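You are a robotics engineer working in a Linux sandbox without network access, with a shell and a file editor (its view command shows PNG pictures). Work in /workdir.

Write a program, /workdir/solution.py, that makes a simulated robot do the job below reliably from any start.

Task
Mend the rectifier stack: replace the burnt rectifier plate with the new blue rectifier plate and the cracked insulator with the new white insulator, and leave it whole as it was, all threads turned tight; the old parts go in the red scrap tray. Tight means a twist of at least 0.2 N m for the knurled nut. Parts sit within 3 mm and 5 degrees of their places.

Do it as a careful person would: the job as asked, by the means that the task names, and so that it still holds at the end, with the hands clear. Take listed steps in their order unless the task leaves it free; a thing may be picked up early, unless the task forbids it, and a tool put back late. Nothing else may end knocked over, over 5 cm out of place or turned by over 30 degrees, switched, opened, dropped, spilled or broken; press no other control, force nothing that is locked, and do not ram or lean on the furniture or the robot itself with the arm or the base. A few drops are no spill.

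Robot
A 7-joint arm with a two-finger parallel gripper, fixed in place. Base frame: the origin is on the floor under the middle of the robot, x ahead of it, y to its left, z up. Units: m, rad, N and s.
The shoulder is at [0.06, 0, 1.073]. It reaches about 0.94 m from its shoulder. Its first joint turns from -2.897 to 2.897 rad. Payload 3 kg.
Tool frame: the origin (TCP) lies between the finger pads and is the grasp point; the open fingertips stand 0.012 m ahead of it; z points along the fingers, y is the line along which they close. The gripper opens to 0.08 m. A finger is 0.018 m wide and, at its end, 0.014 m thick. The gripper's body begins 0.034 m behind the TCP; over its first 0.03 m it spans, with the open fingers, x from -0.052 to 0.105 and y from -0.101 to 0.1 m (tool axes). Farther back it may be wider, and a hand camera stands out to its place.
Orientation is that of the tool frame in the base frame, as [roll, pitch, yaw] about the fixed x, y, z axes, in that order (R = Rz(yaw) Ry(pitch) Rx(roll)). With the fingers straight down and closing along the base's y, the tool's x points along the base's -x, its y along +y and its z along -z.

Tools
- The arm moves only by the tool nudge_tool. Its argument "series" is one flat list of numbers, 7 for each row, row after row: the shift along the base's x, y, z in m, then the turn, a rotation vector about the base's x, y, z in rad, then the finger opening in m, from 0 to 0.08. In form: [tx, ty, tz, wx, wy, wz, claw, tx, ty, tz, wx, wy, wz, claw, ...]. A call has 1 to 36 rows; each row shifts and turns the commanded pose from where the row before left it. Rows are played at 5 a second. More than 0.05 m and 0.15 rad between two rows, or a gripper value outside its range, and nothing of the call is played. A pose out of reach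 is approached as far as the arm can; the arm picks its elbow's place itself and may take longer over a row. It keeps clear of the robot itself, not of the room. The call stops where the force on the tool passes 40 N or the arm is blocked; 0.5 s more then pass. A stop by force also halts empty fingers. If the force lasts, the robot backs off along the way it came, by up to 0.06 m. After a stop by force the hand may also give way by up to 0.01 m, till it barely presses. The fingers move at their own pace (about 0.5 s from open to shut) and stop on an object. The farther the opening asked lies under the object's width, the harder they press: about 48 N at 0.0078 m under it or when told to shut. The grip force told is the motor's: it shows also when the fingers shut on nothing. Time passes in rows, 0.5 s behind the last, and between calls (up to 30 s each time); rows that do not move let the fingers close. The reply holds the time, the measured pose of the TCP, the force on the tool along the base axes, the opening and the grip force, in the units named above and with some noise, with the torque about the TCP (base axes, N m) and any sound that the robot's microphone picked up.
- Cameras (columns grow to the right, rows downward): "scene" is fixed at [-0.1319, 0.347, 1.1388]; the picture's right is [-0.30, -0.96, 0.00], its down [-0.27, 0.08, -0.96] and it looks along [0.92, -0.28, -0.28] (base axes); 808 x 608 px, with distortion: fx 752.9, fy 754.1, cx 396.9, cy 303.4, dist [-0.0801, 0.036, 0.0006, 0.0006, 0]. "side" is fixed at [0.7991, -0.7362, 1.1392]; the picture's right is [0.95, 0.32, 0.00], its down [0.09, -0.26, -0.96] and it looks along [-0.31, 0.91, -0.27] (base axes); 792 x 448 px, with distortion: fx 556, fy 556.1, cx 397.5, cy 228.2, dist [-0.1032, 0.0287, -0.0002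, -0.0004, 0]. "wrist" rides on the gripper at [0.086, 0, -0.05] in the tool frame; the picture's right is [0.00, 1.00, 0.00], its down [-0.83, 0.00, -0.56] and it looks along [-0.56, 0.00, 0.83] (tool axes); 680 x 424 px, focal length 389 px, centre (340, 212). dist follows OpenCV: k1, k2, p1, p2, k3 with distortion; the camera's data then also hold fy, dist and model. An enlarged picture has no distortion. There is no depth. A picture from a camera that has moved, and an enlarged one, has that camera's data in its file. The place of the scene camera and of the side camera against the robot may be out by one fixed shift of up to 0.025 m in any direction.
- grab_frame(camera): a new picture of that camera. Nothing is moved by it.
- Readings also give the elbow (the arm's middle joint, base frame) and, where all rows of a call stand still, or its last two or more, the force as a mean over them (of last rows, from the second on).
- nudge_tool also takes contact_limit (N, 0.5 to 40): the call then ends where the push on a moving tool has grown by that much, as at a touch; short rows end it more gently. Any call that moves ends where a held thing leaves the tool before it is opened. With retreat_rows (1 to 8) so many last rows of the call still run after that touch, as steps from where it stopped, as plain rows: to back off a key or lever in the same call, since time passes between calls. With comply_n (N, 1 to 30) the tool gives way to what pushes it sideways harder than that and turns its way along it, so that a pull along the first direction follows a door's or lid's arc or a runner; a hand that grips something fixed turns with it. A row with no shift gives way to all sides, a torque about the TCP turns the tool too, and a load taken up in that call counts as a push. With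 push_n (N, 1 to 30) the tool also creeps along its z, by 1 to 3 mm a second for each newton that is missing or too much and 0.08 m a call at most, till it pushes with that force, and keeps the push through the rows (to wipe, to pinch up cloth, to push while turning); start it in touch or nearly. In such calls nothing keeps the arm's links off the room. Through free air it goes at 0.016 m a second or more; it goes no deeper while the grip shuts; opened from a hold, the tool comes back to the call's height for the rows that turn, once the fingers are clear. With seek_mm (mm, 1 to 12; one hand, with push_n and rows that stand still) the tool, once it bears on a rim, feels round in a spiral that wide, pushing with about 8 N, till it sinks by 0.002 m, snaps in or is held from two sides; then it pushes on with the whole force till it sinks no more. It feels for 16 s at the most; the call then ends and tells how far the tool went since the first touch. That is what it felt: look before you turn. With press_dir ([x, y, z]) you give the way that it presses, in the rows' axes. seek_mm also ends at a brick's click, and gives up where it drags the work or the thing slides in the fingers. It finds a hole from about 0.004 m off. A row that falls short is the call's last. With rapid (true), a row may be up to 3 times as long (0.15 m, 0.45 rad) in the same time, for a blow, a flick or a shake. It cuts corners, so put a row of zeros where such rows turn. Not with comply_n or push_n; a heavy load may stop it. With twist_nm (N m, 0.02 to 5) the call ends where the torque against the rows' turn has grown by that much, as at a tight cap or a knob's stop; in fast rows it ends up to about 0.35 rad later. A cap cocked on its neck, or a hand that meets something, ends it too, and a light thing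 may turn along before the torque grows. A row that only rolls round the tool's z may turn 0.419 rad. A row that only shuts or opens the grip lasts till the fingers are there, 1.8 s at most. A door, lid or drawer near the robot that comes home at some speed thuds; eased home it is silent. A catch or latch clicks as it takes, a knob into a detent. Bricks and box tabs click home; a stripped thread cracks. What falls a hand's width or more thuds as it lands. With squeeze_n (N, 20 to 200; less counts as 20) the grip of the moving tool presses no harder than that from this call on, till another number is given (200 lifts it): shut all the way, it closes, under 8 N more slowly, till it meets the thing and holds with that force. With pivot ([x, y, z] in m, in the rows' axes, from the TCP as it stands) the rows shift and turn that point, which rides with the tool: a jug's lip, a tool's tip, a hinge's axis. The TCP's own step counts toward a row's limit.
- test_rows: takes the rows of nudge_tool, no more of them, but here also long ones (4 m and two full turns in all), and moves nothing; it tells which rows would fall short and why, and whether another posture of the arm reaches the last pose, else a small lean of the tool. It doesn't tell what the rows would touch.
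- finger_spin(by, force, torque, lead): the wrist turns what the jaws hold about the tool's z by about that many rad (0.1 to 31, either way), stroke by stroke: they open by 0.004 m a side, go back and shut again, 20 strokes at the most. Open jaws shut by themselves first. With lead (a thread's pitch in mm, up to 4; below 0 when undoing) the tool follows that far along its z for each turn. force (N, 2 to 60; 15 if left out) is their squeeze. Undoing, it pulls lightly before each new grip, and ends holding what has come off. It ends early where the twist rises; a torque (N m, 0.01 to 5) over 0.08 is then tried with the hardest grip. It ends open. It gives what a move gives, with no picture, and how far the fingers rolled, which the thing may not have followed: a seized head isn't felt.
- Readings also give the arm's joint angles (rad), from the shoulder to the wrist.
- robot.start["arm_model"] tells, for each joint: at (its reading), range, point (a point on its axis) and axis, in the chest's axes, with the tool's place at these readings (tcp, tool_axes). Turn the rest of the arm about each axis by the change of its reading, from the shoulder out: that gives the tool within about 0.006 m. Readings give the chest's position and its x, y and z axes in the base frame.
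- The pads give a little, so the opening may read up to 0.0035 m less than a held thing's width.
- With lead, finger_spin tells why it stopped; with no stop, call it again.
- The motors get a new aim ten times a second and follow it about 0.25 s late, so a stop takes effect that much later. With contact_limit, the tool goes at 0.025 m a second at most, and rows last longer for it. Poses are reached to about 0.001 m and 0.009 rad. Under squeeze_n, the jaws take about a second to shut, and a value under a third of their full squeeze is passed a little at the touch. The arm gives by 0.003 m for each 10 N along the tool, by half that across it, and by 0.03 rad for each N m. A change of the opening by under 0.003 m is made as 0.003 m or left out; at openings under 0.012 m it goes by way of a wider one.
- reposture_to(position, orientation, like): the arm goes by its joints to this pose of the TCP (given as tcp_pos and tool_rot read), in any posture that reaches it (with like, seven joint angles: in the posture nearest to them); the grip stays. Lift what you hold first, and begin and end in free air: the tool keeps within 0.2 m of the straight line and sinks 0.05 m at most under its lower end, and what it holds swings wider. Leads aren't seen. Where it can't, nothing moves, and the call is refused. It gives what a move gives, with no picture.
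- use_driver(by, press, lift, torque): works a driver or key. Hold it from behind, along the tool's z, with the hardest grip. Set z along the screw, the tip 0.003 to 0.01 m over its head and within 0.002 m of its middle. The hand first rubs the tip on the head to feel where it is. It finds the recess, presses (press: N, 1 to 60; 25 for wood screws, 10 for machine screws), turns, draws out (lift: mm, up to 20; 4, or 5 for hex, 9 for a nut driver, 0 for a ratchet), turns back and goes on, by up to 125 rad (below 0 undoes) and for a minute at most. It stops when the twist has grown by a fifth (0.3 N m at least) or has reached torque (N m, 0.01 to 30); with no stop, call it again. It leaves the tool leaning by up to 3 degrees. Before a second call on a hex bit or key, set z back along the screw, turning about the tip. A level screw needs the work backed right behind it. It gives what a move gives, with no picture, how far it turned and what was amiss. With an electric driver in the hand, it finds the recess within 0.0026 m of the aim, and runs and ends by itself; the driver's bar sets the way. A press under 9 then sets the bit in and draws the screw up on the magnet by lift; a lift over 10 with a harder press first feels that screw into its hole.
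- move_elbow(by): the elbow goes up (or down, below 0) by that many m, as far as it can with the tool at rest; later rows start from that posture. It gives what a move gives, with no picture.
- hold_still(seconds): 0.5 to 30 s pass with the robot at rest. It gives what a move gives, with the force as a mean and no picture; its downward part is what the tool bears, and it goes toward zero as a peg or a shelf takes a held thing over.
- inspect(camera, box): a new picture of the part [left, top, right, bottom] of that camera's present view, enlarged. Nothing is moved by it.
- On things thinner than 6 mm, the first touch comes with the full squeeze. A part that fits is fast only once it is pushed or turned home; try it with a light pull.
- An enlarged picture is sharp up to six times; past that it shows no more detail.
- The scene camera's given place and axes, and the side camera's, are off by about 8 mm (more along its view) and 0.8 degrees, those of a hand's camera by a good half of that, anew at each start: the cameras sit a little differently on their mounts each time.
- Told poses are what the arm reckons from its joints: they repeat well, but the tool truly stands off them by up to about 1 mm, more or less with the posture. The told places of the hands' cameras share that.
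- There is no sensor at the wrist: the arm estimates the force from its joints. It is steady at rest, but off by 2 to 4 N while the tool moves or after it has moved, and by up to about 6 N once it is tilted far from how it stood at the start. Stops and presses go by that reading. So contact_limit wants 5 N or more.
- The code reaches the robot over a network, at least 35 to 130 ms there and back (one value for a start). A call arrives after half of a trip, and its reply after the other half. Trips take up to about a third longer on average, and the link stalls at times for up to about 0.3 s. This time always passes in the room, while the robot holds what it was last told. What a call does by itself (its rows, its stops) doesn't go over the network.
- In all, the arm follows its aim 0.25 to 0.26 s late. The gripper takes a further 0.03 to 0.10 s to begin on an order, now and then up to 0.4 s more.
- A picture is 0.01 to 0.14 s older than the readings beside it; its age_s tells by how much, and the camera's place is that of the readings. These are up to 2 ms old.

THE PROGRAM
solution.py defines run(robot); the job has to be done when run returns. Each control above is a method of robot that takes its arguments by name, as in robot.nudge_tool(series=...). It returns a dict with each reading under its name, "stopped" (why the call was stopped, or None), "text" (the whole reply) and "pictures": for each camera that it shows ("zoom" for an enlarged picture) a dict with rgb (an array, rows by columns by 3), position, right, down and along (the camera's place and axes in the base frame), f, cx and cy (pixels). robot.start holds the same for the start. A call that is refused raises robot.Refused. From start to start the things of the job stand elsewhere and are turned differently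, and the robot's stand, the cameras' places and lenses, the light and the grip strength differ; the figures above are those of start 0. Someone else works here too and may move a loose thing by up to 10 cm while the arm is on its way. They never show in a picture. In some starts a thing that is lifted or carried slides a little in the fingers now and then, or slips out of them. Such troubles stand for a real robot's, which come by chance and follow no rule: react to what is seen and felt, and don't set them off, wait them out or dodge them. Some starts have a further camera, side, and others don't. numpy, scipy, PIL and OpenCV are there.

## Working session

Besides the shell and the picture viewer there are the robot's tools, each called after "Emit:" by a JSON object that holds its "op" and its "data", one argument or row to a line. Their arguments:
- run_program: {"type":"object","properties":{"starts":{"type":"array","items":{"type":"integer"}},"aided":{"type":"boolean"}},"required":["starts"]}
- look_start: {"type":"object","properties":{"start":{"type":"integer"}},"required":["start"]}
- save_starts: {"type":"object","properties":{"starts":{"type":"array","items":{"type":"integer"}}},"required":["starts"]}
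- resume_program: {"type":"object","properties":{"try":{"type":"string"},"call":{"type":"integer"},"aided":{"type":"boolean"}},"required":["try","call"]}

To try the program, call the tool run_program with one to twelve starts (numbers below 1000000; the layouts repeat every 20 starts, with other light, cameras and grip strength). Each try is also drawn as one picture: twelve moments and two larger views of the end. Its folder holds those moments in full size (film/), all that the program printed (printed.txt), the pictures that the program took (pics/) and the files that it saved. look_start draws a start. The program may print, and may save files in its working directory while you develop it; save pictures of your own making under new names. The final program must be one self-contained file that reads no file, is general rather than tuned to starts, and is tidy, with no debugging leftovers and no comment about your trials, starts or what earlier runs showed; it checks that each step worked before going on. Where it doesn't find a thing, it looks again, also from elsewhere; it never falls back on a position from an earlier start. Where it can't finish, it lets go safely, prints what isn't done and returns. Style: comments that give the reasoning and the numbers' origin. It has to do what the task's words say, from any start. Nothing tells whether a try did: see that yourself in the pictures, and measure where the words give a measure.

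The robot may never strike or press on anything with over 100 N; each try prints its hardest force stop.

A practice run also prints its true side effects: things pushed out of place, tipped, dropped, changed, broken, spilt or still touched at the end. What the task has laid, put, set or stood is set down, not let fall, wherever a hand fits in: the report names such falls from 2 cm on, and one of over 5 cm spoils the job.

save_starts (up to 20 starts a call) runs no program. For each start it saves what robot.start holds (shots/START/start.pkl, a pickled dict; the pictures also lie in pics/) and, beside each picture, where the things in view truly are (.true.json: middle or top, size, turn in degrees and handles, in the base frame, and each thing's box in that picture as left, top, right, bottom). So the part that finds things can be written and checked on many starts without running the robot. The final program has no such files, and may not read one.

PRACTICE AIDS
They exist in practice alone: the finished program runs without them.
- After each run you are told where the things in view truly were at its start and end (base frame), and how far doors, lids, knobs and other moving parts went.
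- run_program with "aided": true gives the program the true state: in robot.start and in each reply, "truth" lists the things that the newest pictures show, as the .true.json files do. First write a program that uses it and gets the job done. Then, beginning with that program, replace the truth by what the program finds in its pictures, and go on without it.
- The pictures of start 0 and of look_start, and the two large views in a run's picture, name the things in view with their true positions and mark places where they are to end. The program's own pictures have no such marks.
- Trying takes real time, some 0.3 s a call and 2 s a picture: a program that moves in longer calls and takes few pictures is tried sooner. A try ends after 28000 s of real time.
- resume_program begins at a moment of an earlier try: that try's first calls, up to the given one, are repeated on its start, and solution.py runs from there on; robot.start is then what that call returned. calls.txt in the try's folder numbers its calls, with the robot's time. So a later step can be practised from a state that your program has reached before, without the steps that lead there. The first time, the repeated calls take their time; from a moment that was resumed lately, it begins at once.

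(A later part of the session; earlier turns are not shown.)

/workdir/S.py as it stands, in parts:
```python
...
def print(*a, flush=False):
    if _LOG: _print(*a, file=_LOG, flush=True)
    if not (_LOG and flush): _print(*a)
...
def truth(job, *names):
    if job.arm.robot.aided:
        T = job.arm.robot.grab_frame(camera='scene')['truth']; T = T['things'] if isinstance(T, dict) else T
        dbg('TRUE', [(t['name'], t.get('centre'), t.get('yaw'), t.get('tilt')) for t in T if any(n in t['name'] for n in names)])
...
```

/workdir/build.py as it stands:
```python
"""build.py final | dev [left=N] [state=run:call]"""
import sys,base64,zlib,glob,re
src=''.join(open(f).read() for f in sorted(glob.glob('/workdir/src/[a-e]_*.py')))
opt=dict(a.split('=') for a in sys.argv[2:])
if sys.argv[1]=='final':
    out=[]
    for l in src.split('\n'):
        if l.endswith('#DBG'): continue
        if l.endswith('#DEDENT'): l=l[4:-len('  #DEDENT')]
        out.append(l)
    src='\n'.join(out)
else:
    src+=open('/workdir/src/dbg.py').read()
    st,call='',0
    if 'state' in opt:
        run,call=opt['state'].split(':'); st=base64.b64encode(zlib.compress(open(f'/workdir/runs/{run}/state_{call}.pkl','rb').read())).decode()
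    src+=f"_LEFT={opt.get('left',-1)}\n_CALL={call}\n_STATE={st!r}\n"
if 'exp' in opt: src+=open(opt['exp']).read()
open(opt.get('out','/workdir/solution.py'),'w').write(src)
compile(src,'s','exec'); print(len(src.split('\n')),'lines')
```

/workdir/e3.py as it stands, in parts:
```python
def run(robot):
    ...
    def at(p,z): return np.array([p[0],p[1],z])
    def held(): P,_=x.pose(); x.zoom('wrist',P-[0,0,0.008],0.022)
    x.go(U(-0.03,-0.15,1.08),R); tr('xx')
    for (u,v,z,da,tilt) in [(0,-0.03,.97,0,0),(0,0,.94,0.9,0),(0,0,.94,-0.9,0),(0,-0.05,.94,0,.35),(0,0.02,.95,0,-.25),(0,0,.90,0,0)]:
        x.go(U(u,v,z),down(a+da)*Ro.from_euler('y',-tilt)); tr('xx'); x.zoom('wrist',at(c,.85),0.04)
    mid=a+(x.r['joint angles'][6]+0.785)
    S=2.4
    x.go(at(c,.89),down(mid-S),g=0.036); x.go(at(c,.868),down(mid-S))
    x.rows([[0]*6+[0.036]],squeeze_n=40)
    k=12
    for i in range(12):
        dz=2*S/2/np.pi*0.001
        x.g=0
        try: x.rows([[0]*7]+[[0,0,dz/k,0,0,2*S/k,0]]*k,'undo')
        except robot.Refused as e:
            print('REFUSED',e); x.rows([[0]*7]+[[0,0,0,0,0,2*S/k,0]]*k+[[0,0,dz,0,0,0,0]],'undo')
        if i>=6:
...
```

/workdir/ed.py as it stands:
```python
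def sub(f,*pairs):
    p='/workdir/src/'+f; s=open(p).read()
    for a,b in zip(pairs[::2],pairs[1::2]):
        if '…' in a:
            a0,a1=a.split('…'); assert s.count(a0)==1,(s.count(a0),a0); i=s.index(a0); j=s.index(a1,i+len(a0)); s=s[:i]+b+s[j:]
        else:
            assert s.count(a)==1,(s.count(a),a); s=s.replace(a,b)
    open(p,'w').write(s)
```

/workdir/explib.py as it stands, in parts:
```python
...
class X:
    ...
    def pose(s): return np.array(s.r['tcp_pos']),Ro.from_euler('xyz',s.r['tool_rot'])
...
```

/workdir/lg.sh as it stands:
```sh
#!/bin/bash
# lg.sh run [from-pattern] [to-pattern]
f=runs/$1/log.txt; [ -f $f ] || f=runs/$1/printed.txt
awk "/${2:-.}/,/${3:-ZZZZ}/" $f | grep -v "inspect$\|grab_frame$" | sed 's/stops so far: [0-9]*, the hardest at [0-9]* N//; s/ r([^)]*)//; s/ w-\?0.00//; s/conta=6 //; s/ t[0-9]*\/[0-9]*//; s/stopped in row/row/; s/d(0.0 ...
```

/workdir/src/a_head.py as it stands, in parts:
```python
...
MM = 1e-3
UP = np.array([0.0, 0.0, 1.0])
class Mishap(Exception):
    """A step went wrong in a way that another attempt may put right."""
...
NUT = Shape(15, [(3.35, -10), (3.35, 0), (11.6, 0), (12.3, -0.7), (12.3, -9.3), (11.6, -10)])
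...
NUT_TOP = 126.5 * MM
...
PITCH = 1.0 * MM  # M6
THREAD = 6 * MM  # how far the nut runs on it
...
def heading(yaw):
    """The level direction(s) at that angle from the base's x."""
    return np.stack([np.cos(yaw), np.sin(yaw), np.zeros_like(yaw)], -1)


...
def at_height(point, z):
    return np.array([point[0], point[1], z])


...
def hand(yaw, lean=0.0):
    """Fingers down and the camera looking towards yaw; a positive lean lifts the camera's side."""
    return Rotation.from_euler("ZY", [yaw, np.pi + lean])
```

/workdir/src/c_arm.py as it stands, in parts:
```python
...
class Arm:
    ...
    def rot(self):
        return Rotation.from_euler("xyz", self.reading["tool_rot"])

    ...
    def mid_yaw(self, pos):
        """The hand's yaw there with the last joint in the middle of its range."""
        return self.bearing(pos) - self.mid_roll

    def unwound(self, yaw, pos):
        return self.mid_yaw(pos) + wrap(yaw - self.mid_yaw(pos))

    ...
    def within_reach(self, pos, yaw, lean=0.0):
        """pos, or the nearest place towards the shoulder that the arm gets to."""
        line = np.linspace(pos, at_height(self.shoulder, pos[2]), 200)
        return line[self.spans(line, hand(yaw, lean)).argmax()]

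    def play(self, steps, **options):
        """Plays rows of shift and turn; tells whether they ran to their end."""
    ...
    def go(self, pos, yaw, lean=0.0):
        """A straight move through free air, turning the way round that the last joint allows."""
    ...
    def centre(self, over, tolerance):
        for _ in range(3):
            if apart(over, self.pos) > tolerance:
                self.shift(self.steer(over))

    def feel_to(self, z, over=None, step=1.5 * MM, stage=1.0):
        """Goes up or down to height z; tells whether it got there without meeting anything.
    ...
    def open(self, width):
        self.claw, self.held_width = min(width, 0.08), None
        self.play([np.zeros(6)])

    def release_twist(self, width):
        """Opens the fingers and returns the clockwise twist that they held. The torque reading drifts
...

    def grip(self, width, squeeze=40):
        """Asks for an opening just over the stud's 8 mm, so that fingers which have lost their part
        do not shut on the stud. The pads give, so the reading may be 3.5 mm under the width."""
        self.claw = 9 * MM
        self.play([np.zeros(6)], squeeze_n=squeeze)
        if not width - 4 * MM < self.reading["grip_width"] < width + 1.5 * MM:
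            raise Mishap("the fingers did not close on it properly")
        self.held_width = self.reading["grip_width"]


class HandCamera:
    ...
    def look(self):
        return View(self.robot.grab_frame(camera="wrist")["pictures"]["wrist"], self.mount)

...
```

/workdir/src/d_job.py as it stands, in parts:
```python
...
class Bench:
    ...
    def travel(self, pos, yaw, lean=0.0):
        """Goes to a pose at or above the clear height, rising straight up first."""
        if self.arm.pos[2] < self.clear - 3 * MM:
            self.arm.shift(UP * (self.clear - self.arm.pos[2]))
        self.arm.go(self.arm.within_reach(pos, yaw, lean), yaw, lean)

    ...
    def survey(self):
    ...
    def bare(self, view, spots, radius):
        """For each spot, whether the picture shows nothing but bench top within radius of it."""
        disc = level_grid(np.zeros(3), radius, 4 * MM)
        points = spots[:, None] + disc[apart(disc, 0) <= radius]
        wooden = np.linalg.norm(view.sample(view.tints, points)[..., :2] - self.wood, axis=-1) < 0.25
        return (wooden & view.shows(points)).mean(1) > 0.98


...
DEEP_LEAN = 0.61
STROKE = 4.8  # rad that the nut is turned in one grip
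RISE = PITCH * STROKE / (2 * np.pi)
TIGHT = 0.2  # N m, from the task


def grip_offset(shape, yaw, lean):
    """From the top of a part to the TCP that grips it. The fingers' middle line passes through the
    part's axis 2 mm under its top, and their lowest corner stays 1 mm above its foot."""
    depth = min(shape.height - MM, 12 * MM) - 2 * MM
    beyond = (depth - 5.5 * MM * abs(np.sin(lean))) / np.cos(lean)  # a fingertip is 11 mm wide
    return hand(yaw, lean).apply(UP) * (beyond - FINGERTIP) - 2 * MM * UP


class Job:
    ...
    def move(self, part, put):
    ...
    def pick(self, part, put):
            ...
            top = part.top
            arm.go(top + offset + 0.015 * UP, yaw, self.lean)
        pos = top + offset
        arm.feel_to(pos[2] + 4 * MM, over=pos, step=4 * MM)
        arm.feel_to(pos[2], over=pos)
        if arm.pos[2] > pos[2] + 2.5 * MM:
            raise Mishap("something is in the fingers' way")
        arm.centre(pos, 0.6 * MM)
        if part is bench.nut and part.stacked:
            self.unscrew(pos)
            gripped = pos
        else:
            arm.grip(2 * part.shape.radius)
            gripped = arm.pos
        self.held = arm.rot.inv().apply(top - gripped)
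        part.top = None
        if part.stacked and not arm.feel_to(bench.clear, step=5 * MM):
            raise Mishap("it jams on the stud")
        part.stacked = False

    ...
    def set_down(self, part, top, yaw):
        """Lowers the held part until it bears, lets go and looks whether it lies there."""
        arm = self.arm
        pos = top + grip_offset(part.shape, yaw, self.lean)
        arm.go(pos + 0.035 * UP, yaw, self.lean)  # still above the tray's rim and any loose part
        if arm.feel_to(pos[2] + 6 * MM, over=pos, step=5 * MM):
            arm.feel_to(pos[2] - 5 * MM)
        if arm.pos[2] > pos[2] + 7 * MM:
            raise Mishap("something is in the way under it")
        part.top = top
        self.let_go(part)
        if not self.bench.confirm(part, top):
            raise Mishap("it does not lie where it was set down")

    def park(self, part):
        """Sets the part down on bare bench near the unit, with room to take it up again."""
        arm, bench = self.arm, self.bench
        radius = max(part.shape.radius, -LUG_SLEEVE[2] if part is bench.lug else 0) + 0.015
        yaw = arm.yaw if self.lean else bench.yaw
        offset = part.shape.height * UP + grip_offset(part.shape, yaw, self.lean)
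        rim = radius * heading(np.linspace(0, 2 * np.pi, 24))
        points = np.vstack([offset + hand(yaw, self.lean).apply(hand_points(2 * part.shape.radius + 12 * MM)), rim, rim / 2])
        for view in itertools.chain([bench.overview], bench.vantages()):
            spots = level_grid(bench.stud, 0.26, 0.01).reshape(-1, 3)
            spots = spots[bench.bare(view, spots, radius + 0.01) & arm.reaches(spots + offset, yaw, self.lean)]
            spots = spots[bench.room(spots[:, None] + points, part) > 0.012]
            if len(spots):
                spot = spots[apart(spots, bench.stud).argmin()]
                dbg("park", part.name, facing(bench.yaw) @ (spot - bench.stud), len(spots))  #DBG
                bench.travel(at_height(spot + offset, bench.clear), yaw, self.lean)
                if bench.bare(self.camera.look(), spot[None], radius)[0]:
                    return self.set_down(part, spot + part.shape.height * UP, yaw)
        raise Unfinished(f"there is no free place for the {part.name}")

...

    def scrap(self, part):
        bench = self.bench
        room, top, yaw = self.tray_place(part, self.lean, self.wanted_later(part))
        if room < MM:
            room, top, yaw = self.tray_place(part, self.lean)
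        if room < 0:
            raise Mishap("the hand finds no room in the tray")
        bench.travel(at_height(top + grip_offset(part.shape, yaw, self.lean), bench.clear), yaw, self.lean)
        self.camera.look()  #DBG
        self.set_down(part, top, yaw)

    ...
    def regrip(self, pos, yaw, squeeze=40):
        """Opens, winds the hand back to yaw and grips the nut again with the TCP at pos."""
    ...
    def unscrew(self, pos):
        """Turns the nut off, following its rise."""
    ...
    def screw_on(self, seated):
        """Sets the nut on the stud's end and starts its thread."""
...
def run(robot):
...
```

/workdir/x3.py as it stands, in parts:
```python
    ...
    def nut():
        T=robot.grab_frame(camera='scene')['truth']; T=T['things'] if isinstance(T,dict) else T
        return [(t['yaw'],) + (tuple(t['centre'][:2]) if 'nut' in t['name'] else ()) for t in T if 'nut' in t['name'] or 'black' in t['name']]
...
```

```bash
cd /workdir && cat > /tmp/e.py <<'E'
import sys; sys.path.insert(0,'/workdir')
from ed import sub
sub('c_arm.py',
'''    def release_twist(self, width):…    def grip(''',
'''    def spin(self, angle, **options):
        """Turns the nut clockwise stroke by stroke in the hardest grip; returns why that ended early."""
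        self.reading = self.robot.finger_spin(by=angle, force=60, lead=float(np.sign(angle) * PITCH / MM), **options)
        self.claw, self.held_width = self.reading["grip_width"], None
        return self.reading["stopped"] or ""

''',
'''    def grip(self, width, squeeze=40):''','''    def grip(self, width):''','squeeze_n=squeeze','squeeze_n=40',
'''    fingers = [(x * half…    palm = [''',
'''    square = [(x, y) for x in np.linspace(-1, 1, 5) for y in np.linspace(0, 1, 6) if abs(x) == 1 or y in (0, 1)]
    fingers = [(x * half, side * (gap + y * thick), z) for x, y in square for side in (-1, 1)
               for z, half, thick in ((12, 5.5, 14), (6, 9, 14), (-5, 9, 15), (-14, 10, 20), (-25, 10, 26))]
''',
'''        """A straight move through free air…        if not self.play(steps) or''',
'''        """A move through free air, turning the way round that the last joint allows. It is straight,
        except where the leaning hand has to swerve towards the shoulder to stay within reach."""
        start, end = np.array([*self.pos, self.yaw, self.lean]), np.array([*pos, self.unwound(yaw, pos), lean])
        askew = (self.rot.inv() * hand(*start[3:])).as_rotvec()
        count = int(max(np.linalg.norm((end - start)[:3]) / 0.04, np.linalg.norm((end - start)[3:]) / 0.12,
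                        np.linalg.norm(askew) / 0.02)) + 1
        path = np.linspace(start, end, count + 1)
        places = [self.pos, *(self.within_reach(pose[:3], *pose[3:]) for pose in path[1:-1]), pos]
        rots = [hand(*pose[3:]) for pose in path]
        steps = [(*shift, *((b * a.inv()).as_rotvec() + a.apply(askew) / count))
                 for shift, a, b in zip(np.diff(places, axis=0), rots, rots[1:])]
''',
'line = np.linspace(pos, at_height(self.shoulder, pos[2]), 200)','line = np.linspace(pos, at_height(self.shoulder, pos[2]), 800)',
'''    def roll(self…    def steer''','')
sub('d_job.py',
'''    def regrip(self…    def screw_on(''',
'''    def unscrew(self):
        """Turns the nut off; the fingers only stay shut once it has come off its thread."""
        for _ in range(3):
            self.arm.spin(-4 * TURN)
            if self.arm.reading["grip_width"] < 2 * NUT.radius + MM:
                return
        raise Mishap("it does not come off its thread")

''',
'''        arm.roll(-STROKE, -RISE - MM)…def run(robot):''',
'''        # A millimetre more than the thread's lead keeps it pressed on.
        arm.play([np.array([0, 0, -PITCH * STROKE / TURN - MM, 0, 0, -STROKE]) / 12] * 12, comply_n=4)
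        if arm.feel_to(arm.pos[2] + 4 * MM, step=MM):
            self.bench.nut.stacked = False
            raise Mishap("its thread did not take, a light pull lifts it")
        self.tighten()

    def tighten(self):
        """Runs the nut down to half a turn from its seat, then goes on in short stretches, as fingers
        that slip round it for long walk the loose unit away. Tight is the full twist twice running."""
        self.arm.spin((THREAD / PITCH - 0.5) * TURN - STROKE, torque=TWIST)
        reached = 0
        for _ in range(8):
            reached = reached + 1 if "torque asked" in self.arm.spin(TURN / 3, torque=TWIST) else 0
            truth(self, "nut", "red t")  #DBG
            if reached == 2:
                return
        raise Mishap(f"it does not take a twist of {TWIST} N m")


''',
'''STROKE = 4.8  # rad that the nut is turned in one grip
RISE = PITCH * STROKE / (2 * np.pi)
TIGHT = 0.2  # N m, from the task
''','''STROKE = 4.8  # the turn that starts the nut's thread, nearly all that the last joint allows
TWIST = 0.3  # N m: the task's 0.2 and the torque reading's error
''',
'''        if part is bench.nut and part.stacked:…        part.top = None
        if part.stacked and not''',
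'''        if part is bench.nut and part.stacked:
            self.unscrew()
            top = arm.pos - offset
        arm.grip(2 * part.shape.radius)
        self.held = arm.rot.inv().apply(top - arm.pos)
''',
'''                bench.travel(at_height(spot + offset, bench.clear), yaw, self.lean)
                if bench.bare(self.camera.look(), spot[None], radius)[0]:
''','''                # A leaning hand has to go beyond the spot to see it past the part.
                bench.travel(at_height(spot + offset + 0.1 * self.lean * heading(yaw), bench.clear), yaw, self.lean)
                if bench.bare(self.camera.look(), spot[None], radius)[0]:
''',
'''        arm.go(pos + 0.035 * UP, yaw, self.lean)  # still''','''        self.bench.travel(at_height(pos, self.bench.clear), yaw, self.lean)
        arm.go(pos + 0.035 * UP, yaw, self.lean)  # still''',
'''        bench.travel(at_height(top + grip_offset(part.shape, yaw, self.lean), bench.clear), yaw, self.lean)
        self.camera.look()  #DBG
''','',
'''    def scrap(self, part):
        bench = self.bench
''','''    def scrap(self, part):
''')
sub('a_head.py','UP = np','TURN = 2 * np.pi\nUP = np')
E
python /tmp/e.py; cat > x4.py <<'E'
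def _mend(s):
    a,b=s.arm,s.bench; b.survey()
    s.move(b.nut,s.park); truth(s,'black'); s.move(b.nut,s.stack)
    roll=lambda w: a.play([(0,0,0,0,0,w/int(abs(w)/.4+1))]*int(abs(w)/.4+1))
    pos=b.stud+NUT_TOP*UP+grip_offset(NUT,0,0); y=a.mid_yaw(pos)
    a.claw=.035; a.go(pos+.03*UP,y); a.feel_to(pos[2],over=pos,step=.004); a.centre(pos,.0005)
    for k in range(3):
        a.claw=.009; a.play([np.zeros(6)],squeeze_n=200); T=[a.reading['torque'][2]]
        for i in range(14): roll(.05); T.append(a.reading['torque'][2])
        roll(.6)
        for i in range(2): roll(.05); T.append(a.reading['torque'][2])
        print('  # BREAK',a.reading['finger_force'],T,flush=True); truth(s,'nut'); a.open(.035); roll(-.3*k)
        for i in range(2): a.spin(TURN/3,torque=TWIST); truth(s,'nut','red t')
Job.mend=_mend
E
python build.py dev exp=x4.py
```

```text
1338 lines
```

Emit:
{"op": "run_program", "data": {
  "starts": [0,7,18],
  "aided": true
}}

```text
start 0: the program ran to its end; ended at 298 s after 99 calls; force stops 5, the hardest at 62 N; side effects: none; picture: runs/013_start0/film.png
truly, at the start (base frame, m): black terminal lug middle [0.701, 0.114, 0.772], turned -135.0 degrees; blue rectifier plate middle [0.711, 0.124, 0.78], turned -45.0 degrees; copper spacer middle [0.711, 0.124, 0.789], turned -45.0 degrees; blue rectifier plate middle [0.711, 0.124, 0.797], turned -45.0 degrees; copper spacer middle [0.711, 0.124, 0.806], turned -45.0 degrees; blue rectifier plate middle [0.603, -0.027, 0.744], turned -74.0 degrees; copper spacer middle [0.711, 0.124, 0.823], turned -45.0 degrees; blue rectifier plate middle [0.711, 0.124, 0.831], turned -45.0 degrees; red terminal lug middle [0.701, 0.114, 0.84], turned -135.0 degrees; white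 insulator middle [0.519, 0.23, 0.744], turned -104.0 degrees; knurled nut middle [0.711, 0.124, 0.859], turned -45.0 degrees; burnt rectifier plate middle [0.711, 0.124, 0.814], turned -45.0 degrees; cracked insulator middle [0.711, 0.124, 0.848], turned -45.0 degrees; scrap top [0.799, 0.007, 0.744], turned -45.0 degrees
truly, at the end (base frame, m): black terminal lug middle [0.701, 0.114, 0.772], turned -135.0 degrees; blue rectifier plate middle [0.711, 0.124, 0.78], turned -45.0 degrees; copper spacer middle [0.711, 0.124, 0.789], turned -45.0 degrees; blue rectifier plate middle [0.711, 0.124, 0.797], turned -45.0 degrees; copper spacer middle [0.711, 0.124, 0.805], turned -44.0 degrees; blue rectifier plate middle [0.603, -0.027, 0.744], turned -74.0 degrees; copper spacer middle [0.711, 0.124, 0.822], turned -44.0 degrees; blue rectifier plate middle [0.711, 0.124, 0.831], turned -43.0 degrees; red terminal lug middle [0.702, 0.114, 0.839], turned -132.0 degrees; white insulator middle [0.519, 0.23, 0.744], turned -104.0 degrees; knurled nut middle [0.65, 0.071, 0.747], turned 7.0 degrees; burnt rectifier plate middle [0.711, 0.124, 0.814], turned -44.0 degrees; cracked insulator middle [0.711, 0.124, 0.847], turned -37.0 degrees; scrap top [0.799, 0.007, 0.744], turned -45.0 degrees; grey power unit middle [0.682, 0.152, 0.802], turned -45.0 degrees; red scrap tray middle [0.799, 0.007, 0.754], turned -45.0 degrees
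Trying the knurled nut again: it slipped out of the fingers.
Trying the knurled nut again: the arm did not get where it was sent.
Trying the knurled nut again: the arm did not get where it was sent.
Trying the knurled nut again: the arm did not get where it was sent.
Trying the knurled nut again: the arm did not get where it was sent.
Trying the knurled nut again: the arm did not get where it was sent.
Trying the knurled nut again: the arm did not get where it was sent.
Trying the knurled nut again: the arm did not get where it was sent.
Stopped: the knurled nut could not be put in its place.
Not done: park the knurled nut.
Not done: scrap the cracked insulator.
Not done: park the red terminal lug.
Not done: park the upper blue plate.
Not done: park the copper spacer.
Not done: scrap the burnt plate.
Not done: stack the new blue plate.
Not done: stack the copper spacer.
Not done: stack the upper blue plate.
Not done: stack the red terminal lug.
Not done: stack the white insulator.
Not done: stack the knurled nut.

start 7: the program ran to its end; ended at 1193 s after 251 calls; force stops 0; side effects: none; picture: runs/013_start7/film.png
truly, at the start (base frame, m): black terminal lug middle [0.701, 0.114, 0.772], turned -135.0 degrees; blue rectifier plate middle [0.711, 0.124, 0.78], turned -45.0 degrees; copper spacer middle [0.711, 0.124, 0.789], turned -45.0 degrees; blue rectifier plate middle [0.711, 0.124, 0.797], turned -45.0 degrees; copper spacer middle [0.711, 0.124, 0.806], turned -45.0 degrees; blue rectifier plate middle [0.611, 0.29, 0.744], turned -26.0 degrees; copper spacer middle [0.711, 0.124, 0.823], turned -45.0 degrees; blue rectifier plate middle [0.711, 0.124, 0.831], turned -45.0 degrees; red terminal lug middle [0.701, 0.114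, 0.84], turned -135.0 degrees; white insulator middle [0.583, 0.217, 0.744], turned 16.0 degrees; knurled nut middle [0.711, 0.124, 0.859], turned -45.0 degrees; burnt rectifier plate middle [0.711, 0.124, 0.814], turned -45.0 degrees; cracked insulator middle [0.711, 0.124, 0.848], turned -45.0 degrees; scrap top [0.603, 0.063, 0.744], turned -138.0 degrees; red scrap tray middle [0.603, 0.063, 0.754], turned -138.0 degrees; grey power unit middle [0.682, 0.152, 0.802], turned -45.0 degrees
truly, at the end (base frame, m): 
Trying the knurled nut again: it does not take a twist of 0.3 N m.
Trying the knurled nut again: it does not take a twist of 0.3 N m.
Trying the knurled nut again: it does not go onto the stud.
While setting the knurled nut down: something is in the way under it.
Trying the knurled nut again: it slipped out of the fingers.
Trying the knurled nut again: it is no longer where it was.
Trying the knurled nut again: it has shifted in the fingers.
Trying the knurled nut again: its thread did not take, a light pull lifts it.
Trying the knurled nut again: it is no longer where it was.
Stopped: the knurled nut could not be put in its place.
Not done: park the knurled nut.
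Not done: scrap the cracked insulator.
Not done: park the red terminal lug.
Not done: park the upper blue plate.
Not done: park the copper spacer.
Not done: scrap the burnt plate.
Not done: stack the new blue plate.
Not done: stack the copper spacer.
Not done: stack the upper blue plate.
Not done: stack the red terminal lug.
Not done: stack the white insulator.
Not done: stack the knurled nut.

start 18: the program ran to its end; ended at 2927 s after 382 calls; force stops 0; side effects: none; picture: runs/013_start18/film.png
truly, at the start (base frame, m): black terminal lug middle [0.736, 0.291, 0.772], turned -135.0 degrees; blue rectifier plate middle [0.746, 0.301, 0.78], turned -45.0 degrees; copper spacer middle [0.746, 0.301, 0.789], turned -45.0 degrees; blue rectifier plate middle [0.746, 0.301, 0.797], turned -45.0 degrees; copper spacer middle [0.746, 0.301, 0.806], turned -45.0 degrees; blue rectifier plate middle [0.604, 0.159, 0.744], turned 73.0 degrees; copper spacer middle [0.746, 0.301, 0.823], turned -45.0 degrees; blue rectifier plate middle [0.746, 0.301, 0.831], turned -45.0 degrees; red terminal lug middle [0.736, 0.291, 0.84], turned -135.0 degrees; white insulator middle [0.507, 0.352, 0.744], turned -21.0 degrees; knurled nut middle [0.746, 0.301, 0.859], turned -45.0 degrees; burnt rectifier plate middle [0.746, 0.301, 0.814], turned -45.0 degrees; cracked insulator middle [0.746, 0.301, 0.848], turned -45.0 degrees; scrap top [0.834, 0.184, 0.744], turned -45.0 degrees
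truly, at the end (base frame, m): black terminal lug middle [0.735, 0.281, 0.772], turned -140.0 degrees; blue rectifier plate middle [0.745, 0.29, 0.78], turned -49.0 degrees; copper spacer middle [0.745, 0.29, 0.789], turned -49.0 degrees; blue rectifier plate middle [0.745, 0.29, 0.797], turned -49.0 degrees; copper spacer middle [0.745, 0.29, 0.806], turned -49.0 degrees; blue rectifier plate middle [0.604, 0.159, 0.744], turned 73.0 degrees; copper spacer middle [0.745, 0.29, 0.823], turned -50.0 degrees; blue rectifier plate middle [0.745, 0.29, 0.831], turned -49.0 degrees; red terminal lug middle [0.735, 0.282, 0.84], turned -141.0 degrees; white insulator middle [0.507, 0.352, 0.744], turned -21.0 degrees; knurled nut middle [0.745, 0.29, 0.859], turned -150.0 degrees; burnt rectifier plate middle [0.745, 0.29, 0.814], turned -49.0 degrees; cracked insulator middle [0.745, 0.29, 0.848], turned -49.0 degrees; scrap top [0.834, 0.184, 0.744], turned -45.0 degrees; grey power unit middle [0.719, 0.32, 0.802], turned -49.0 degrees; red scrap tray middle [0.834, 0.184, 0.754], turned -45.0 degrees
Looking for the stack again: the nut does not show clearly.
Trying the knurled nut again: it does not take a twist of 0.3 N m.
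Trying the knurled nut again: it does not take a twist of 0.3 N m.
Trying the knurled nut again: it does not take a twist of 0.3 N m.
Trying the knurled nut again: it does not take a twist of 0.3 N m.
Trying the knurled nut again: it does not take a twist of 0.3 N m.
Trying the knurled nut again: it does not take a twist of 0.3 N m.
Trying the knurled nut again: it has shifted in the fingers.
While setting the knurled nut down: it slipped out of the fingers.
Trying the knurled nut again: it does not take a twist of 0.3 N m.
Stopped: the knurled nut could not be put in its place.
Not done: park the knurled nut.
Not done: scrap the cracked insulator.
Not done: park the red terminal lug.
Not done: park the upper blue plate.
Not done: park the copper spacer.
Not done: scrap the burnt plate.
Not done: stack the new blue plate.
Not done: stack the copper spacer.
Not done: stack the upper blue plate.
Not done: stack the red terminal lug.
Not done: stack the white insulator.
Not done: stack the knurled nut.
```

```bash
cd /workdir; cat > sp.sh <<'E'
for r in "$@"; do echo $r; grep "by=\|TRUE\|BREAK\|nut left" runs/$r/log.txt | sed 's/ 1r d(0.0 0.0 0.0) w0.00//; s/force=60//; s/lead=-\?1.0//; s/torqu=0.3//; s/ r([^)]*)//; s/\(by=-\?[0-9]*.[0-9]\)[0-9]*/\1/; s/knurled nut//; s/red terminal lug//; s/fingers rolled//; s/the twist at the wrist rose to the torque asked for/TIGHT/; s/ F([^)]*) T[-0-9.]*//; s/\.00 0\]/]/g; s/0\.\([0-9][0-9][0-9]\)0/\1/g; s/\/[0-9]* / /; s/stopped: //; s/strokes//' | tr -d '[]' | awk '/TRUE/{printf "%s",$0;next}{printf "\n%s",$0}' | sed 's/  */ /g; s/# TRUE/=/' | cut -c1-200; done
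E
bash sp.sh 013_start0 013_start7 013_start18
```

```text
013_start0

>31 t108 by=-25.1 -> (710.9 124.3 869.5) g37.9/0 : -15.725 | : 7
>32 t170 by=-25.1 -> (711.2 124.2 871.6) g37.9/0 : -12.566 | : 5
>33 t230 by=-25.1 -> (710.7 123.6 878.5) g24.0/48 : -12.566 | : 5 | it has come off its thread and is still held
013_start7

>31 t103 by=-25.1 -> (710.5 123.3 869.6) g37.8/0 : -15.708 | : 6
>32 t165 by=-25.1 -> (711.0 123.2 871.9) g37.8/0 : -12.566 | : 5
>33 t225 by=-25.1 -> (710.6 123.8 878.2) g24.0/54 : -12.566 | : 5 | it has come off its thread and is still held = black terminal lug 701 114 772 -135
 # nut left 6.20
>69 t338 by=29.7 -> (710.8 122.9 869.6) g37.8/0 : 16.232 | : 6
>70 t353 by=2.0 -> (711.1 123.0 869.7) g37.4/0 : 2.094 | : 2 = 701 113 840 -135 711 123 862 -141
>72 t368 by=2.0 -> (710.9 122.8 869.5) g37.2/0 : 2.094 | : 2 = 701 113 840 -135 711 123 861 102
>74 t384 by=2.0 -> (710.5 123.7 869.3) g36.8/0 : 2.094 | : 2 = 701 113 840 -135 711 123 861 -18
>76 t400 by=2.0 -> (710.9 121.8 869.6) g37.6/0 : 2.094 | : 2 = 702 113 840 -135 711 123 861 -139
>78 t415 by=2.0 -> (710.9 122.8 869.3) g37.0/0 : 2.094 | : 2 = 702 113 840 -135 711 122 860 102
>80 t431 by=2.0 -> (711.2 121.6 869.7) g36.8/0 : 2.094 | : 2 = 702 113 840 -135 711 122 860 -18
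>82 t446 by=2.0 -> (711.5 121.9 869.4) g37.6/0 : 2.094 | : 2 = 702 113 840 -135 711 122 860 -140
>84 t461 by=2.0 -> (711.7 122.9 869.0) g37.0/0 : 2.094 | : 2 = 702 113 840 -135 711 122 859 102
>93 t542 by=-25.1 -> (712.0 122.1 869.7) g37.8/0 : -15.708 | : 6
>94 t616 by=-25.1 -> (712.0 121.8 872.5) g37.6/0 : -15.708 | : 6
>95 t648 by=-25.1 -> (712.2 122.4 878.3) g23.6/54 : -6.283 | : 3 | it has come off its thread and is still held
 # nut left 7.18
>109 t737 by=29.7 -> (711.6 121.5 871.0) g36.0/0 : 16.232 | : 6
>110 t752 by=2.0 -> (711.7 121.8 871.2) g36.8/0 : 2.094 | : 2 = 702 113 840 -135 712 122 862 -160
>112 t768 by=2.0 -> (711.8 122.1 870.9) g37.8/0 : 2.094 | : 2 = 702 113 840 -135 712 122 861 79
>114 t783 by=2.0 -> (711.7 121.3 870.5) g37.0/0 : 2.094 | : 2 = 702 112 840 -136 712 121 861 -41
>116 t798 by=2.0 -> (712.0 121.6 869.9) g36.8/0 : 2.094 | : 2 = 702 112 840 -135 712 121 861 -161
>118 t814 by=2.0 -> (712.1 121.7 869.6) g37.8/0 : 2.094 | : 2 = 702 112 840 -135 712 121 860 79
>120 t829 by=2.0 -> (712.2 121.8 869.4) g37.0/0 : 2.094 | : 2 = 702 112 840 -136 712 121 860 -41
>122 t844 by=2.0 -> (712.0 121.8 868.5) g36.8/0 : 2.094 | : 2 = 702 112 840 -136 712 121 860 -161
>124 t860 by=2.0 -> (712.1 121.8 867.9) g37.8/0 : 2.094 | : 2 = 702 112 840 -136 712 121 859 79
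>133 t941 by=-25.1 -> (712.7 121.8 869.3) g37.0/0 : -15.708 | : 6
>134 t1003 by=-25.1 -> (712.1 121.1 872.1) g36.0/0 : -12.566 | : 5
>135 t1048 by=-25.1 -> (712.4 121.6 878.8) g23.0/54 : -9.425 | : 4 | it has come off its thread and is still held
 # nut left 1.84
013_start18

>48 t119 by=-25.1 -> (745.9 300.6 870.1) g38.0/0 : -15.708 | : 6
>49 t180 by=-25.1 -> (745.7 300.5 872.8) g38.0/0 : -12.566 | : 5
>50 t240 by=-25.1 -> (744.8 299.9 879.5) g23.9/44 : -12.566 | : 5 | it has come off its thread and is still held = black terminal lug 736 291 772 -135
 # nut left 6.40
>86 t354 by=29.7 -> (745.5 299.5 870.1) g37.0/0 : 16.057 | : 6
>87 t370 by=2.0 -> (744.6 298.8 869.5) g36.8/0 : 2.094 | : 2 = 736 290 840 -135 746 300 862 -136
>89 t385 by=2.0 -> (744.7 298.5 869.3) g37.0/0 : 2.094 | : 2 = 736 289 840 -136 745 299 861 106
>91 t400 by=2.0 -> (744.8 298.4 869.0) g38.2/0 : 2.094 | : 2 = 735 289 840 -136 745 299 861 -15
>93 t417 by=2.0 -> (744.7 298.8 868.8) g36.8/0 : 2.094 | : 2 = 735 289 840 -136 745 298 861 -134
>95 t432 by=2.0 -> (745.3 297.2 868.5) g37.0/0 : 2.094 | : 2 = 735 289 840 -136 745 298 860 107
>97 t448 by=2.0 -> (745.0 298.6 867.8) g38.2/0 : 2.094 | : 2 = 735 289 840 -136 745 298 860 -15
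>99 t463 by=2.0 -> (745.1 297.8 867.0) g36.8/0 : 2.094 | : 2 = 735 289 840 -136 745 298 860 -134
>101 t479 by=2.0 -> (745.3 298.1 867.3) g36.8/0 : 2.094 | : 2 = 736 289 840 -136 745 298 859 105
>110 t557 by=-25.1 -> (744.8 297.7 868.4) g38.0/0 : -15.882 | : 6
>111 t619 by=-25.1 -> (745.1 297.7 871.7) g37.0/0 : -12.566 | : 5
>112 t664 by=-25.1 -> (745.2 298.3 877.9) g23.0/44 : -9.425 | : 4 | it has come off its thread and is still held
 # nut left 5.64
>126 t757 by=29.7 -> (745.0 296.9 870.2) g36.1/0 : 16.057 | : 6
>127 t772 by=2.0 -> (745.1 297.2 869.9) g36.8/0 : 2.094 | : 2 = 735 288 840 -136 745 297 862 -137
>129 t787 by=2.0 -> (745.1 296.6 869.3) g38.0/0 : 2.094 | : 2 = 735 288 840 -136 745 297 861 103
>131 t803 by=2.0 -> (745.4 296.9 869.0) g38.2/0 : 2.094 | : 2 = 736 288 840 -137 746 297 861 -17
>133 t818 by=2.0 -> (745.4 296.6 868.6) g36.8/0 : 2.094 | : 2 = 736 288 840 -137 746 297 861 -136
>135 t833 by=2.0 -> (745.5 296.7 868.5) g38.0/0 : 2.094 | : 2 = 736 288 840 -137 746 297 860 103
>137 t848 by=2.0 -> (745.5 296.9 867.8) g38.2/0 : 2.094 | : 2 = 736 288 840 -137 746 297 860 -17
>139 t864 by=2.0 -> (745.5 296.6 867.6) g36.8/0 : 2.094 | : 2 = 736 288 840 -137 746 297 860 -137
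>141 t879 by=2.0 -> (745.6 297.0 867.3) g38.0/0 : 2.094 | : 2 = 736 288 840 -137 746 297 859 103
>153 t960 by=-25.1 -> (745.4 296.5 868.7) g38.2/0 : -15.882 | : 6
>154 t1021 by=-25.1 -> (745.4 296.5 871.4) g38.0/0 : -12.566 | : 5
>155 t1066 by=-25.1 -> (746.0 296.9 879.0) g23.9/44 : -9.425 | : 4 | it has come off its thread and is still held
 # nut left 5.69
>171 t1159 by=29.7 -> (745.7 296.5 870.8) g37.5/0 : 16.057 | : 6
>172 t1175 by=2.0 -> (745.7 297.0 870.5) g37.0/0 : 2.094 | : 2 = 736 287 840 -137 746 296 862 -144
>174 t1190 by=2.0 -> (745.9 295.5 870.4) g38.2/0 : 2.094 | : 2 = 736 287 840 -137 746 296 861 94
>176 t1206 by=2.0 -> (745.7 296.4 870.0) g36.6/0 : 2.094 | : 2 = 736 287 840 -137 746 296 861 -25
>178 t1221 by=2.0 -> (745.8 295.9 869.8) g37.0/0 : 2.094 | : 2 = 736 287 840 -137 746 296 861 -146
>180 t1237 by=2.0 -> (745.8 296.2 870.0) g38.2/0 : 2.094 | : 2 = 736 287 840 -137 746 296 860 93
>182 t1252 by=2.0 -> (745.7 295.8 869.9) g36.6/0 : 2.094 | : 2 = 736 287 840 -137 746 296 860 -26
>184 t1267 by=2.0 -> (745.7 296.2 869.6) g36.8/0 : 2.094 | : 2 = 736 287 840 -137 746 296 860 -147
>186 t1283 by=2.0 -> (745.7 295.9 869.4) g38.2/0 : 2.094 | : 2 = 736 287 840 -137 746 296 859 92
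>196 t1364 by=-25.1 -> (746.0 296.0 868.2) g37.7/0 : -15.882 | : 6
>197 t1425 by=-25.1 -> (745.3 295.1 870.0) g37.3/0 : -12.566 | : 5
>198 t1485 by=-25.1 -> (745.5 295.4 876.9) g23.2/44 : -12.392 | : 5 | it has come off its thread and is still held
 # nut left 6.77
>213 t1577 by=29.7 -> (746.0 295.1 868.5) g36.1/0 : 16.057 | : 6
>214 t1593 by=2.0 -> (746.1 294.6 868.8) g36.8/0 : 2.094 | : 2 = 736 286 840 -137 746 295 862 6
>216 t1608 by=2.0 -> (746.1 295.3 868.6) g38.0/0 : 2.094 | : 2 = 736 286 840 -137 746 295 861 -114
>218 t1624 by=2.0 -> (746.0 294.7 868.5) g37.0/0 : 2.094 | : 2 = 736 286 840 -137 746 295 861 126
>220 t1639 by=2.0 -> (744.9 294.5 868.1) g36.8/0 : 2.094 | : 2 = 736 286 840 -137 746 295 861 6
>222 t1654 by=2.0 -> (745.8 294.1 868.4) g38.0/0 : 2.094 | : 2 = 736 286 840 -138 746 294 860 -113
>224 t1669 by=2.0 -> (745.8 294.8 868.0) g38.2/0 : 2.094 | : 2 = 736 286 840 -138 746 294 860 127
>226 t1685 by=2.0 -> (745.7 293.5 868.0) g36.8/0 : 2.094 | : 2 = 736 286 840 -138 746 294 860 7
>228 t1700 by=2.0 -> (745.7 294.4 867.9) g38.0/0 : 2.094 | : 2 = 736 285 840 -138 746 294 859 -113
>238 t1779 by=-25.1 -> (745.8 294.0 868.4) g38.2/0 : -15.882 | : 6
>239 t1840 by=-25.1 -> (745.6 293.8 870.4) g38.0/0 : -12.566 | : 5
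>240 t1885 by=-25.1 -> (745.0 293.3 877.6) g23.7/44 : -9.425 | : 4 | it has come off its thread and is still held
 # nut left 5.85
>257 t1978 by=29.7 -> (745.7 292.7 870.3) g37.0/0 : 16.057 | : 6
>258 t1994 by=2.0 -> (745.4 293.0 869.8) g36.8/0 : 2.094 | : 2 = 736 285 840 -138 746 293 862 6
>260 t2009 by=2.0 -> (745.6 292.8 869.3) g38.0/0 : 2.094 | : 2 = 736 285 840 -138 746 293 861 -115
>262 t2025 by=2.0 -> (745.6 293.0 869.5) g38.2/0 : 2.094 | : 2 = 736 285 840 -138 746 293 861 125
>264 t2040 by=2.0 -> (745.6 293.1 869.0) g36.8/0 : 2.094 | : 2 = 736 285 840 -138 746 293 861 5
>266 t2056 by=2.0 -> (744.9 292.4 868.8) g38.0/0 : 2.094 | : 2 = 736 285 840 -138 746 293 860 -116
>268 t2072 by=2.0 -> (745.6 292.7 868.7) g37.0/0 : 2.094 | : 2 = 735 284 840 -139 746 293 860 125
>270 t2087 by=2.0 -> (745.5 292.6 868.4) g36.8/0 : 2.094 | : 2 = 735 284 840 -139 746 293 860 5
>272 t2102 by=2.0 -> (744.8 291.9 867.7) g37.7/0 : 2.094 | : 2 = 735 284 840 -139 746 293 859 -116
>281 t2181 by=-25.1 -> (745.5 292.5 869.3) g38.0/0 : -15.882 | : 6
>282 t2243 by=-25.1 -> (745.3 292.4 871.9) g38.0/0 : -12.566 | : 5
>283 t2288 by=-25.1 -> (745.8 292.7 878.3) g23.9/44 : -9.425 | : 4 | it has come off its thread and is still held
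 # nut left 5.94
>297 t2380 by=29.7 -> (745.6 292.3 870.8) g38.0/0 : 16.057 | : 6
>298 t2395 by=2.0 -> (745.6 291.8 870.6) g37.5/0 : 2.094 | : 2 = 735 284 840 -139 746 292 862 -10
>300 t2410 by=2.0 -> (745.6 291.9 870.3) g37.3/0 : 2.094 | : 2 = 735 284 840 -139 746 292 861 -128
>302 t2425 by=2.0 -> (745.1 293.7 870.1) g36.8/0 : 2.094 | : 2 = 735 284 840 -139 746 292 861 112
>304 t2441 by=2.0 -> (745.4 290.6 869.8) g37.7/0 : 2.094 | : 2 = 735 283 840 -139 746 292 861 -9
>306 t2456 by=2.0 -> (745.5 292.2 869.4) g37.0/0 : 2.094 | : 2 = 735 283 840 -140 746 292 860 -128
>308 t2471 by=2.0 -> (745.5 290.9 869.4) g36.8/0 : 2.094 | : 2 = 735 283 840 -140 746 292 860 113
>310 t2487 by=2.0 -> (745.8 291.5 869.6) g37.7/0 : 2.094 | : 2 = 736 283 840 -140 746 291 860 -8
>312 t2502 by=2.0 -> (745.7 291.3 869.2) g37.0/0 : 2.094 | : 2 = 736 283 840 -140 746 291 859 -127
>321 t2581 by=-25.1 -> (745.9 291.4 869.8) g37.0/0 : -15.882 | : 6
>322 t2642 by=-25.1 -> (745.7 290.9 873.1) g36.1/0 : -12.392 | : 5
>323 t2687 by=-25.1 -> (745.1 289.9 878.9) g23.0/44 : -9.425 | : 4 | it has come off its thread and is still held
 # nut left 7.90
>364 t2801 by=29.7 -> (745.3 289.5 871.0) g36.1/0 : 16.057 | : 6
>365 t2816 by=2.0 -> (745.3 289.8 870.5) g36.8/0 : 2.094 | : 2 = 735 282 840 -141 745 290 862 -30
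>367 t2832 by=2.0 -> (745.3 289.9 870.5) g38.0/0 : 2.094 | : 2 = 735 282 840 -141 745 290 861 -150
>369 t2847 by=2.0 -> (745.2 289.7 869.8) g37.0/0 : 2.094 | : 2 = 735 282 840 -141 745 290 861 90
>371 t2863 by=2.0 -> (745.2 289.8 869.8) g36.8/0 : 2.094 | : 2 = 735 282 840 -141 745 290 861 -30
>373 t2878 by=2.0 -> (745.2 290.1 869.5) g38.0/0 : 2.094 | : 2 = 735 282 840 -141 745 290 860 -150
>375 t2893 by=2.0 -> (745.2 289.2 869.8) g38.2/0 : 2.094 | : 2 = 735 282 840 -141 745 290 860 90
>377 t2908 by=2.0 -> (745.2 289.6 868.8) g36.8/0 : 2.094 | : 2 = 735 282 840 -141 745 290 860 -29
>379 t2924 by=2.0 -> (745.5 289.5 868.3) g38.0/0 : 2.094 | : 2 = 735 282 840 -141 745 290 859 -150
```

```bash
cd /workdir && W=165 ./lg.sh 013_start0 "^>33 " | head -26; echo; W=150 ./lg.sh 013_start7 "^>135 " | grep -v "grip yaw\|stack tip" | head -48
```

```text
>33 1r by=-25.132741228718345 force=60 lead=-1.0 -> (710.7 123.6 878.5) F(1 0 0.2) T0.03 g24.0/48 fingers rolled: -12.566 | strokes: 5 | stopped: it has come off its
>34 1r squee=40 -> (710.7 123.6 878.5) F(1 0 0.2) T0.03 g24.0/48 
>35 3r d(0.0 0.0 11.5) -> (710.9 124.0 890.9) F(1 1 1.6) T-0.01 g24.0/48 
  # park knurled nut [-0.0071 -0.1061 0.0000] 463
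>36 27r d(-79.1 -70.8 -0.9) w-3.16 -> (647.0 66.0 890.4) F(1 -1 2.8) T0.13 g10.1/0 heard: thud | row 23: the held thing left the tool
Trying the knurled nut again: it slipped out of the fingers.
>37 1r -> (646.8 66.1 890.3) F(-0 -0 1.4) T0.14 g31.0/0 
>38 1r -> (646.8 66.1 890.4) F(-0 -0 1.3) T0.15 g31.0/0 
>39 5r d(79.1 71.3 17.6) w-0.57 -> (725.8 137.1 907.6) F(1 0 1.1) T0.14 g31.0/0 
  # stack plate [0.04 0.33 95.30] 0.7266
  # stack tip [0.22 0.41 124.30] 0.3694
  # on stud knurled nut [-1.0152 0.5640 -0.2500] 0.0827 [-0.0569 0.0856]
>41 8r d(-173.1 -172.8 165.5) -> (552.4 -35.6 1073.4) F(0 -1 1.9) T0.02 g31.0/0 
  # confirm knurled nut [0.6519 0.0709 0.7537] [0.85 1.39 0.00] 0.6422 [0.1448 -0.9689]
  # grip yaw knurled nut -10.16 0.0000
>44 6r d(99.5 106.5 -183.4) -> (653.3 72.0 889.7) F(1 -2 2.2) T0.13 g37.0/0 
>45 3r d(-1.4 -1.1 -90.5) -> (651.2 70.7 799.6) F(1 -1 1.3) T0.03 g37.0/0 
  # confirm knurled nut [0.6510 0.0705 0.7537] [-0.8234 -0.3776 0.0000] 0.6410 [0.0859 -0.7773]
>47 1r d(-0.2 -0.2 -30.4) -> (655.7 69.9 790.2) F(0 0 2.5) T0.08 g37.0/0  | row 1: the force on the tool passed its limit at 50 N (the readings are from after the st
Trying the knurled nut again: the arm did not get where it was sent.
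>48 1r -> (655.9 69.6 790.2) F(2 -1 2.8) T0.06 g43.0/0 
>49 5r d(0.0 0.0 99.8) -> (655.6 70.4 888.6) F(2 -1 1.5) T0.08 g43.0/0 
  # grip yaw knurled nut -9.31 0.0000
>50 1r d(-4.6 0.1 1.4) w-0.01 -> (651.9 70.7 889.5) F(2 0 0.6) T0.05 g43.0/0 
  # confirm knurled nut [0.6514 0.0706 0.7537] [0.3854 0.0671 0.0000] 0.6400 [0.1389 -0.9211]
  # grip yaw knurled nut -9.63 0.0000

>135 1r by=-25.132741228718345 force=60 lead=-1.0 -> (712.4 121.6 878.8) F(-1 0 -1.7) T0.19 g23.0/54 fingers rolled: -9.425 | strokes: 4 | stopped: it
>136 1r squee=40 -> (712.4 121.6 878.6) F(-1 0 -1.6) T0.19 g23.2/33 
>137 3r d(0.0 0.0 12.4) -> (712.3 120.8 891.2) F(-1 2 0.5) T0.13 g23.2/34 
>138 27r d(14.3 14.8 17.8) w-3.14 -> (725.6 135.1 910.7) F(1 3 -0.8) T0.26 g23.2/33 
  # stack plate [0.32 -0.28 95.30] 0.7810
  # in hand knurled nut [1.1871 -0.9039 0.0000] 0.6680 [1.1027 -0.0113 -0.6189] tilt -0.4328 0.6830
>141 22r d(-13.2 -15.6 -23.4) w2.58 -> (712.2 119.7 886.2) F(0 2 2.9) T0.14 g22.8/32 
>142 3r d(0.1 -0.2 -4.0) -> (712.3 120.5 885.5) F(0 4 6.3) T0.14 g22.8/32 
>143 3r d(0.1 -0.7 -4.0) -> (712.1 120.9 880.4) F(-4 4 2.5) T0.18 g22.8/32 row 3: TOUCH
>144 1r d(-0.6 0.2 0.0) -> (712.1 120.9 880.4) F(-2 5 2.4) T0.17 g22.8/32 
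>145 1r d(-0.3 0.5 0.0) -> (712.1 120.9 880.4) F(1 5 1.5) T0.18 g22.8/32 
>146 1r d(0.2 -1.0 0.0) -> (712.1 120.9 880.4) F(2 5 1.7) T0.17 g22.8/32 
>147 14r d(0.0 0.0 -13.9) -> (712.1 120.9 880.4) F(-1 4 2.2) T0.18 g22.8/32 row 4: TOUCH
>148 14r d(0.0 0.0 -13.9) -> (712.1 120.9 880.4) F(-1 4 2.3) T0.18 g22.8/32 row 4: TOUCH
>149 3r push_=6 seek_=2 -> (712.1 120.9 880.3) F(-2 3 1.9) T0.18 g22.8/32 the tool went since the first touch: [0.0, 0.0, -0.0001] | row 3: it sank an
Trying the knurled nut again: it does not go onto the stud.
  # park knurled nut [0.0994 -0.0844 0.0000] 340
>150 1r d(0.0 0.0 10.7) -> (712.0 121.1 890.3) F(-2 2 -0.4) T0.19 g22.8/32 
>151 22r d(11.0 -130.3 0.7) w-2.58 -> (723.2 -8.1 891.1) F(-0 3 -0.2) T0.02 g22.8/32 
>153 1r d(-0.2 -1.1 -0.1) -> (723.2 -10.0 890.8) F(-0 2 -0.5) T0.15 g22.8/32 
>154 3r d(-0.2 0.8 -100.6) w0.01 -> (723.1 -8.5 789.9) F(-1 1 0.1) T0.08 g22.8/32 
>155 6r d(-0.1 -0.5 -28.7) -> (722.9 -8.6 763.0) F(-0 3 0.8) T0.20 g22.8/31 row 6: TOUCH
>156 2r d(0.1 -0.4 -1.8) -> (722.7 -9.3 763.0) F(0 2 1.6) T0.17 g22.8/32 row 2: TOUCH
While setting the knurled nut down: something is in the way under it.
>157 1r -> (722.8 -9.3 763.0) F(1 2 1.2) T0.17 g30.8/0 
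>158 7r d(0.0 0.0 128.0) -> (722.2 -9.4 890.7) F(1 2 0.2) T0.12 g30.8/0 
>159 4r d(5.0 144.3 18.3) -> (727.7 135.3 909.0) F(1 2 0.0) T0.19 g30.8/0 
  # stack plate [-1.56 0.50 95.30] 0.7659
  # on stud knurled nut [-1.65 1.85 0.50] 0.1730 [-0.0275 -0.0811]
>161 8r d(-175.4 -172.6 164.0) -> (552.4 -37.9 1073.1) F(0 2 -0.7) T0.11 g30.8/0 
  # confirm knurled nut [0.7229 -0.0100 0.7547] [0.7632 0.3859 0.0000] 0.7055 [0.1654 -1.0976]
>164 7r d(170.5 27.9 -182.1) -> (723.8 -9.6 891.7) F(-1 3 1.5) T0.04 g36.8/0 
>165 3r d(-0.9 -0.4 -91.5) -> (723.1 -9.9 800.4) F(1 3 1.8) T0.05 g36.8/0 
  # confirm knurled nut [0.7238 -0.0090 0.7547] [0.8898 1.0617 0.0000] 0.6847 [0.1706 -1.0980]
>167 1r d(0.7 0.9 -30.2) -> (723.7 -9.4 770.1) F(-0 2 0.7) T0.14 g36.8/0 
>168 3r d(0.1 0.3 -10.9) -> (723.5 -8.8 759.1) F(-1 1 1.1) T0.11 g36.8/0 
>169 3r d(0.2 -0.1 -3.9) -> (723.5 -8.6 754.9) F(0 1 0.6) T0.11 g36.8/0 
>170 1r squee=40 -> (723.5 -8.6 754.9) F(0 1 0.5) T0.11 g23.2/36 
>171 4r d(0.0 0.0 136.1) -> (723.7 -8.6 876.5) F(-1 2 0.3) T0.07 g9.0/0 row 4: the held thing left the tool
Trying the knurled nut again: it slipped out of the fingers.
>172 1r -> (723.9 -8.6 876.7) F(-1 2 1.0) T0.08 g31.2/0 
>173 1r d(0.0 0.0 14.3) -> (723.5 -8.4 889.9) F(-0 2 -0.2) T0.13 g31.2/0 
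>174 4r d(2.5 143.3 19.1) -> (726.0 134.4 909.8) F(-1 2 1.4) T0.10 g31.2/0 
  # stack plate [-0.06 0.14 95.30] 0.7652
  # on stud knurled nut [-0.4218 0.4169 0.5000] 0.1406 [-0.0057 -0.0828]
>176 8r d(-173.3 -172.1 163.2) -> (552.0 -37.8 1072.9) F(1 2 -0.2) T0.03 g31.2/0 
  # confirm knurled nut [0.7423 0.0232 0.7547] [-0.9103 -0.2769 0.0000] 0.5099 [0.1813 -1.1521]
>179 10r d(190.3 61.0 -181.9) w1.13 -> (742.6 23.7 891.7) F(1 2 1.7) T0.11 g37.2/0 
```

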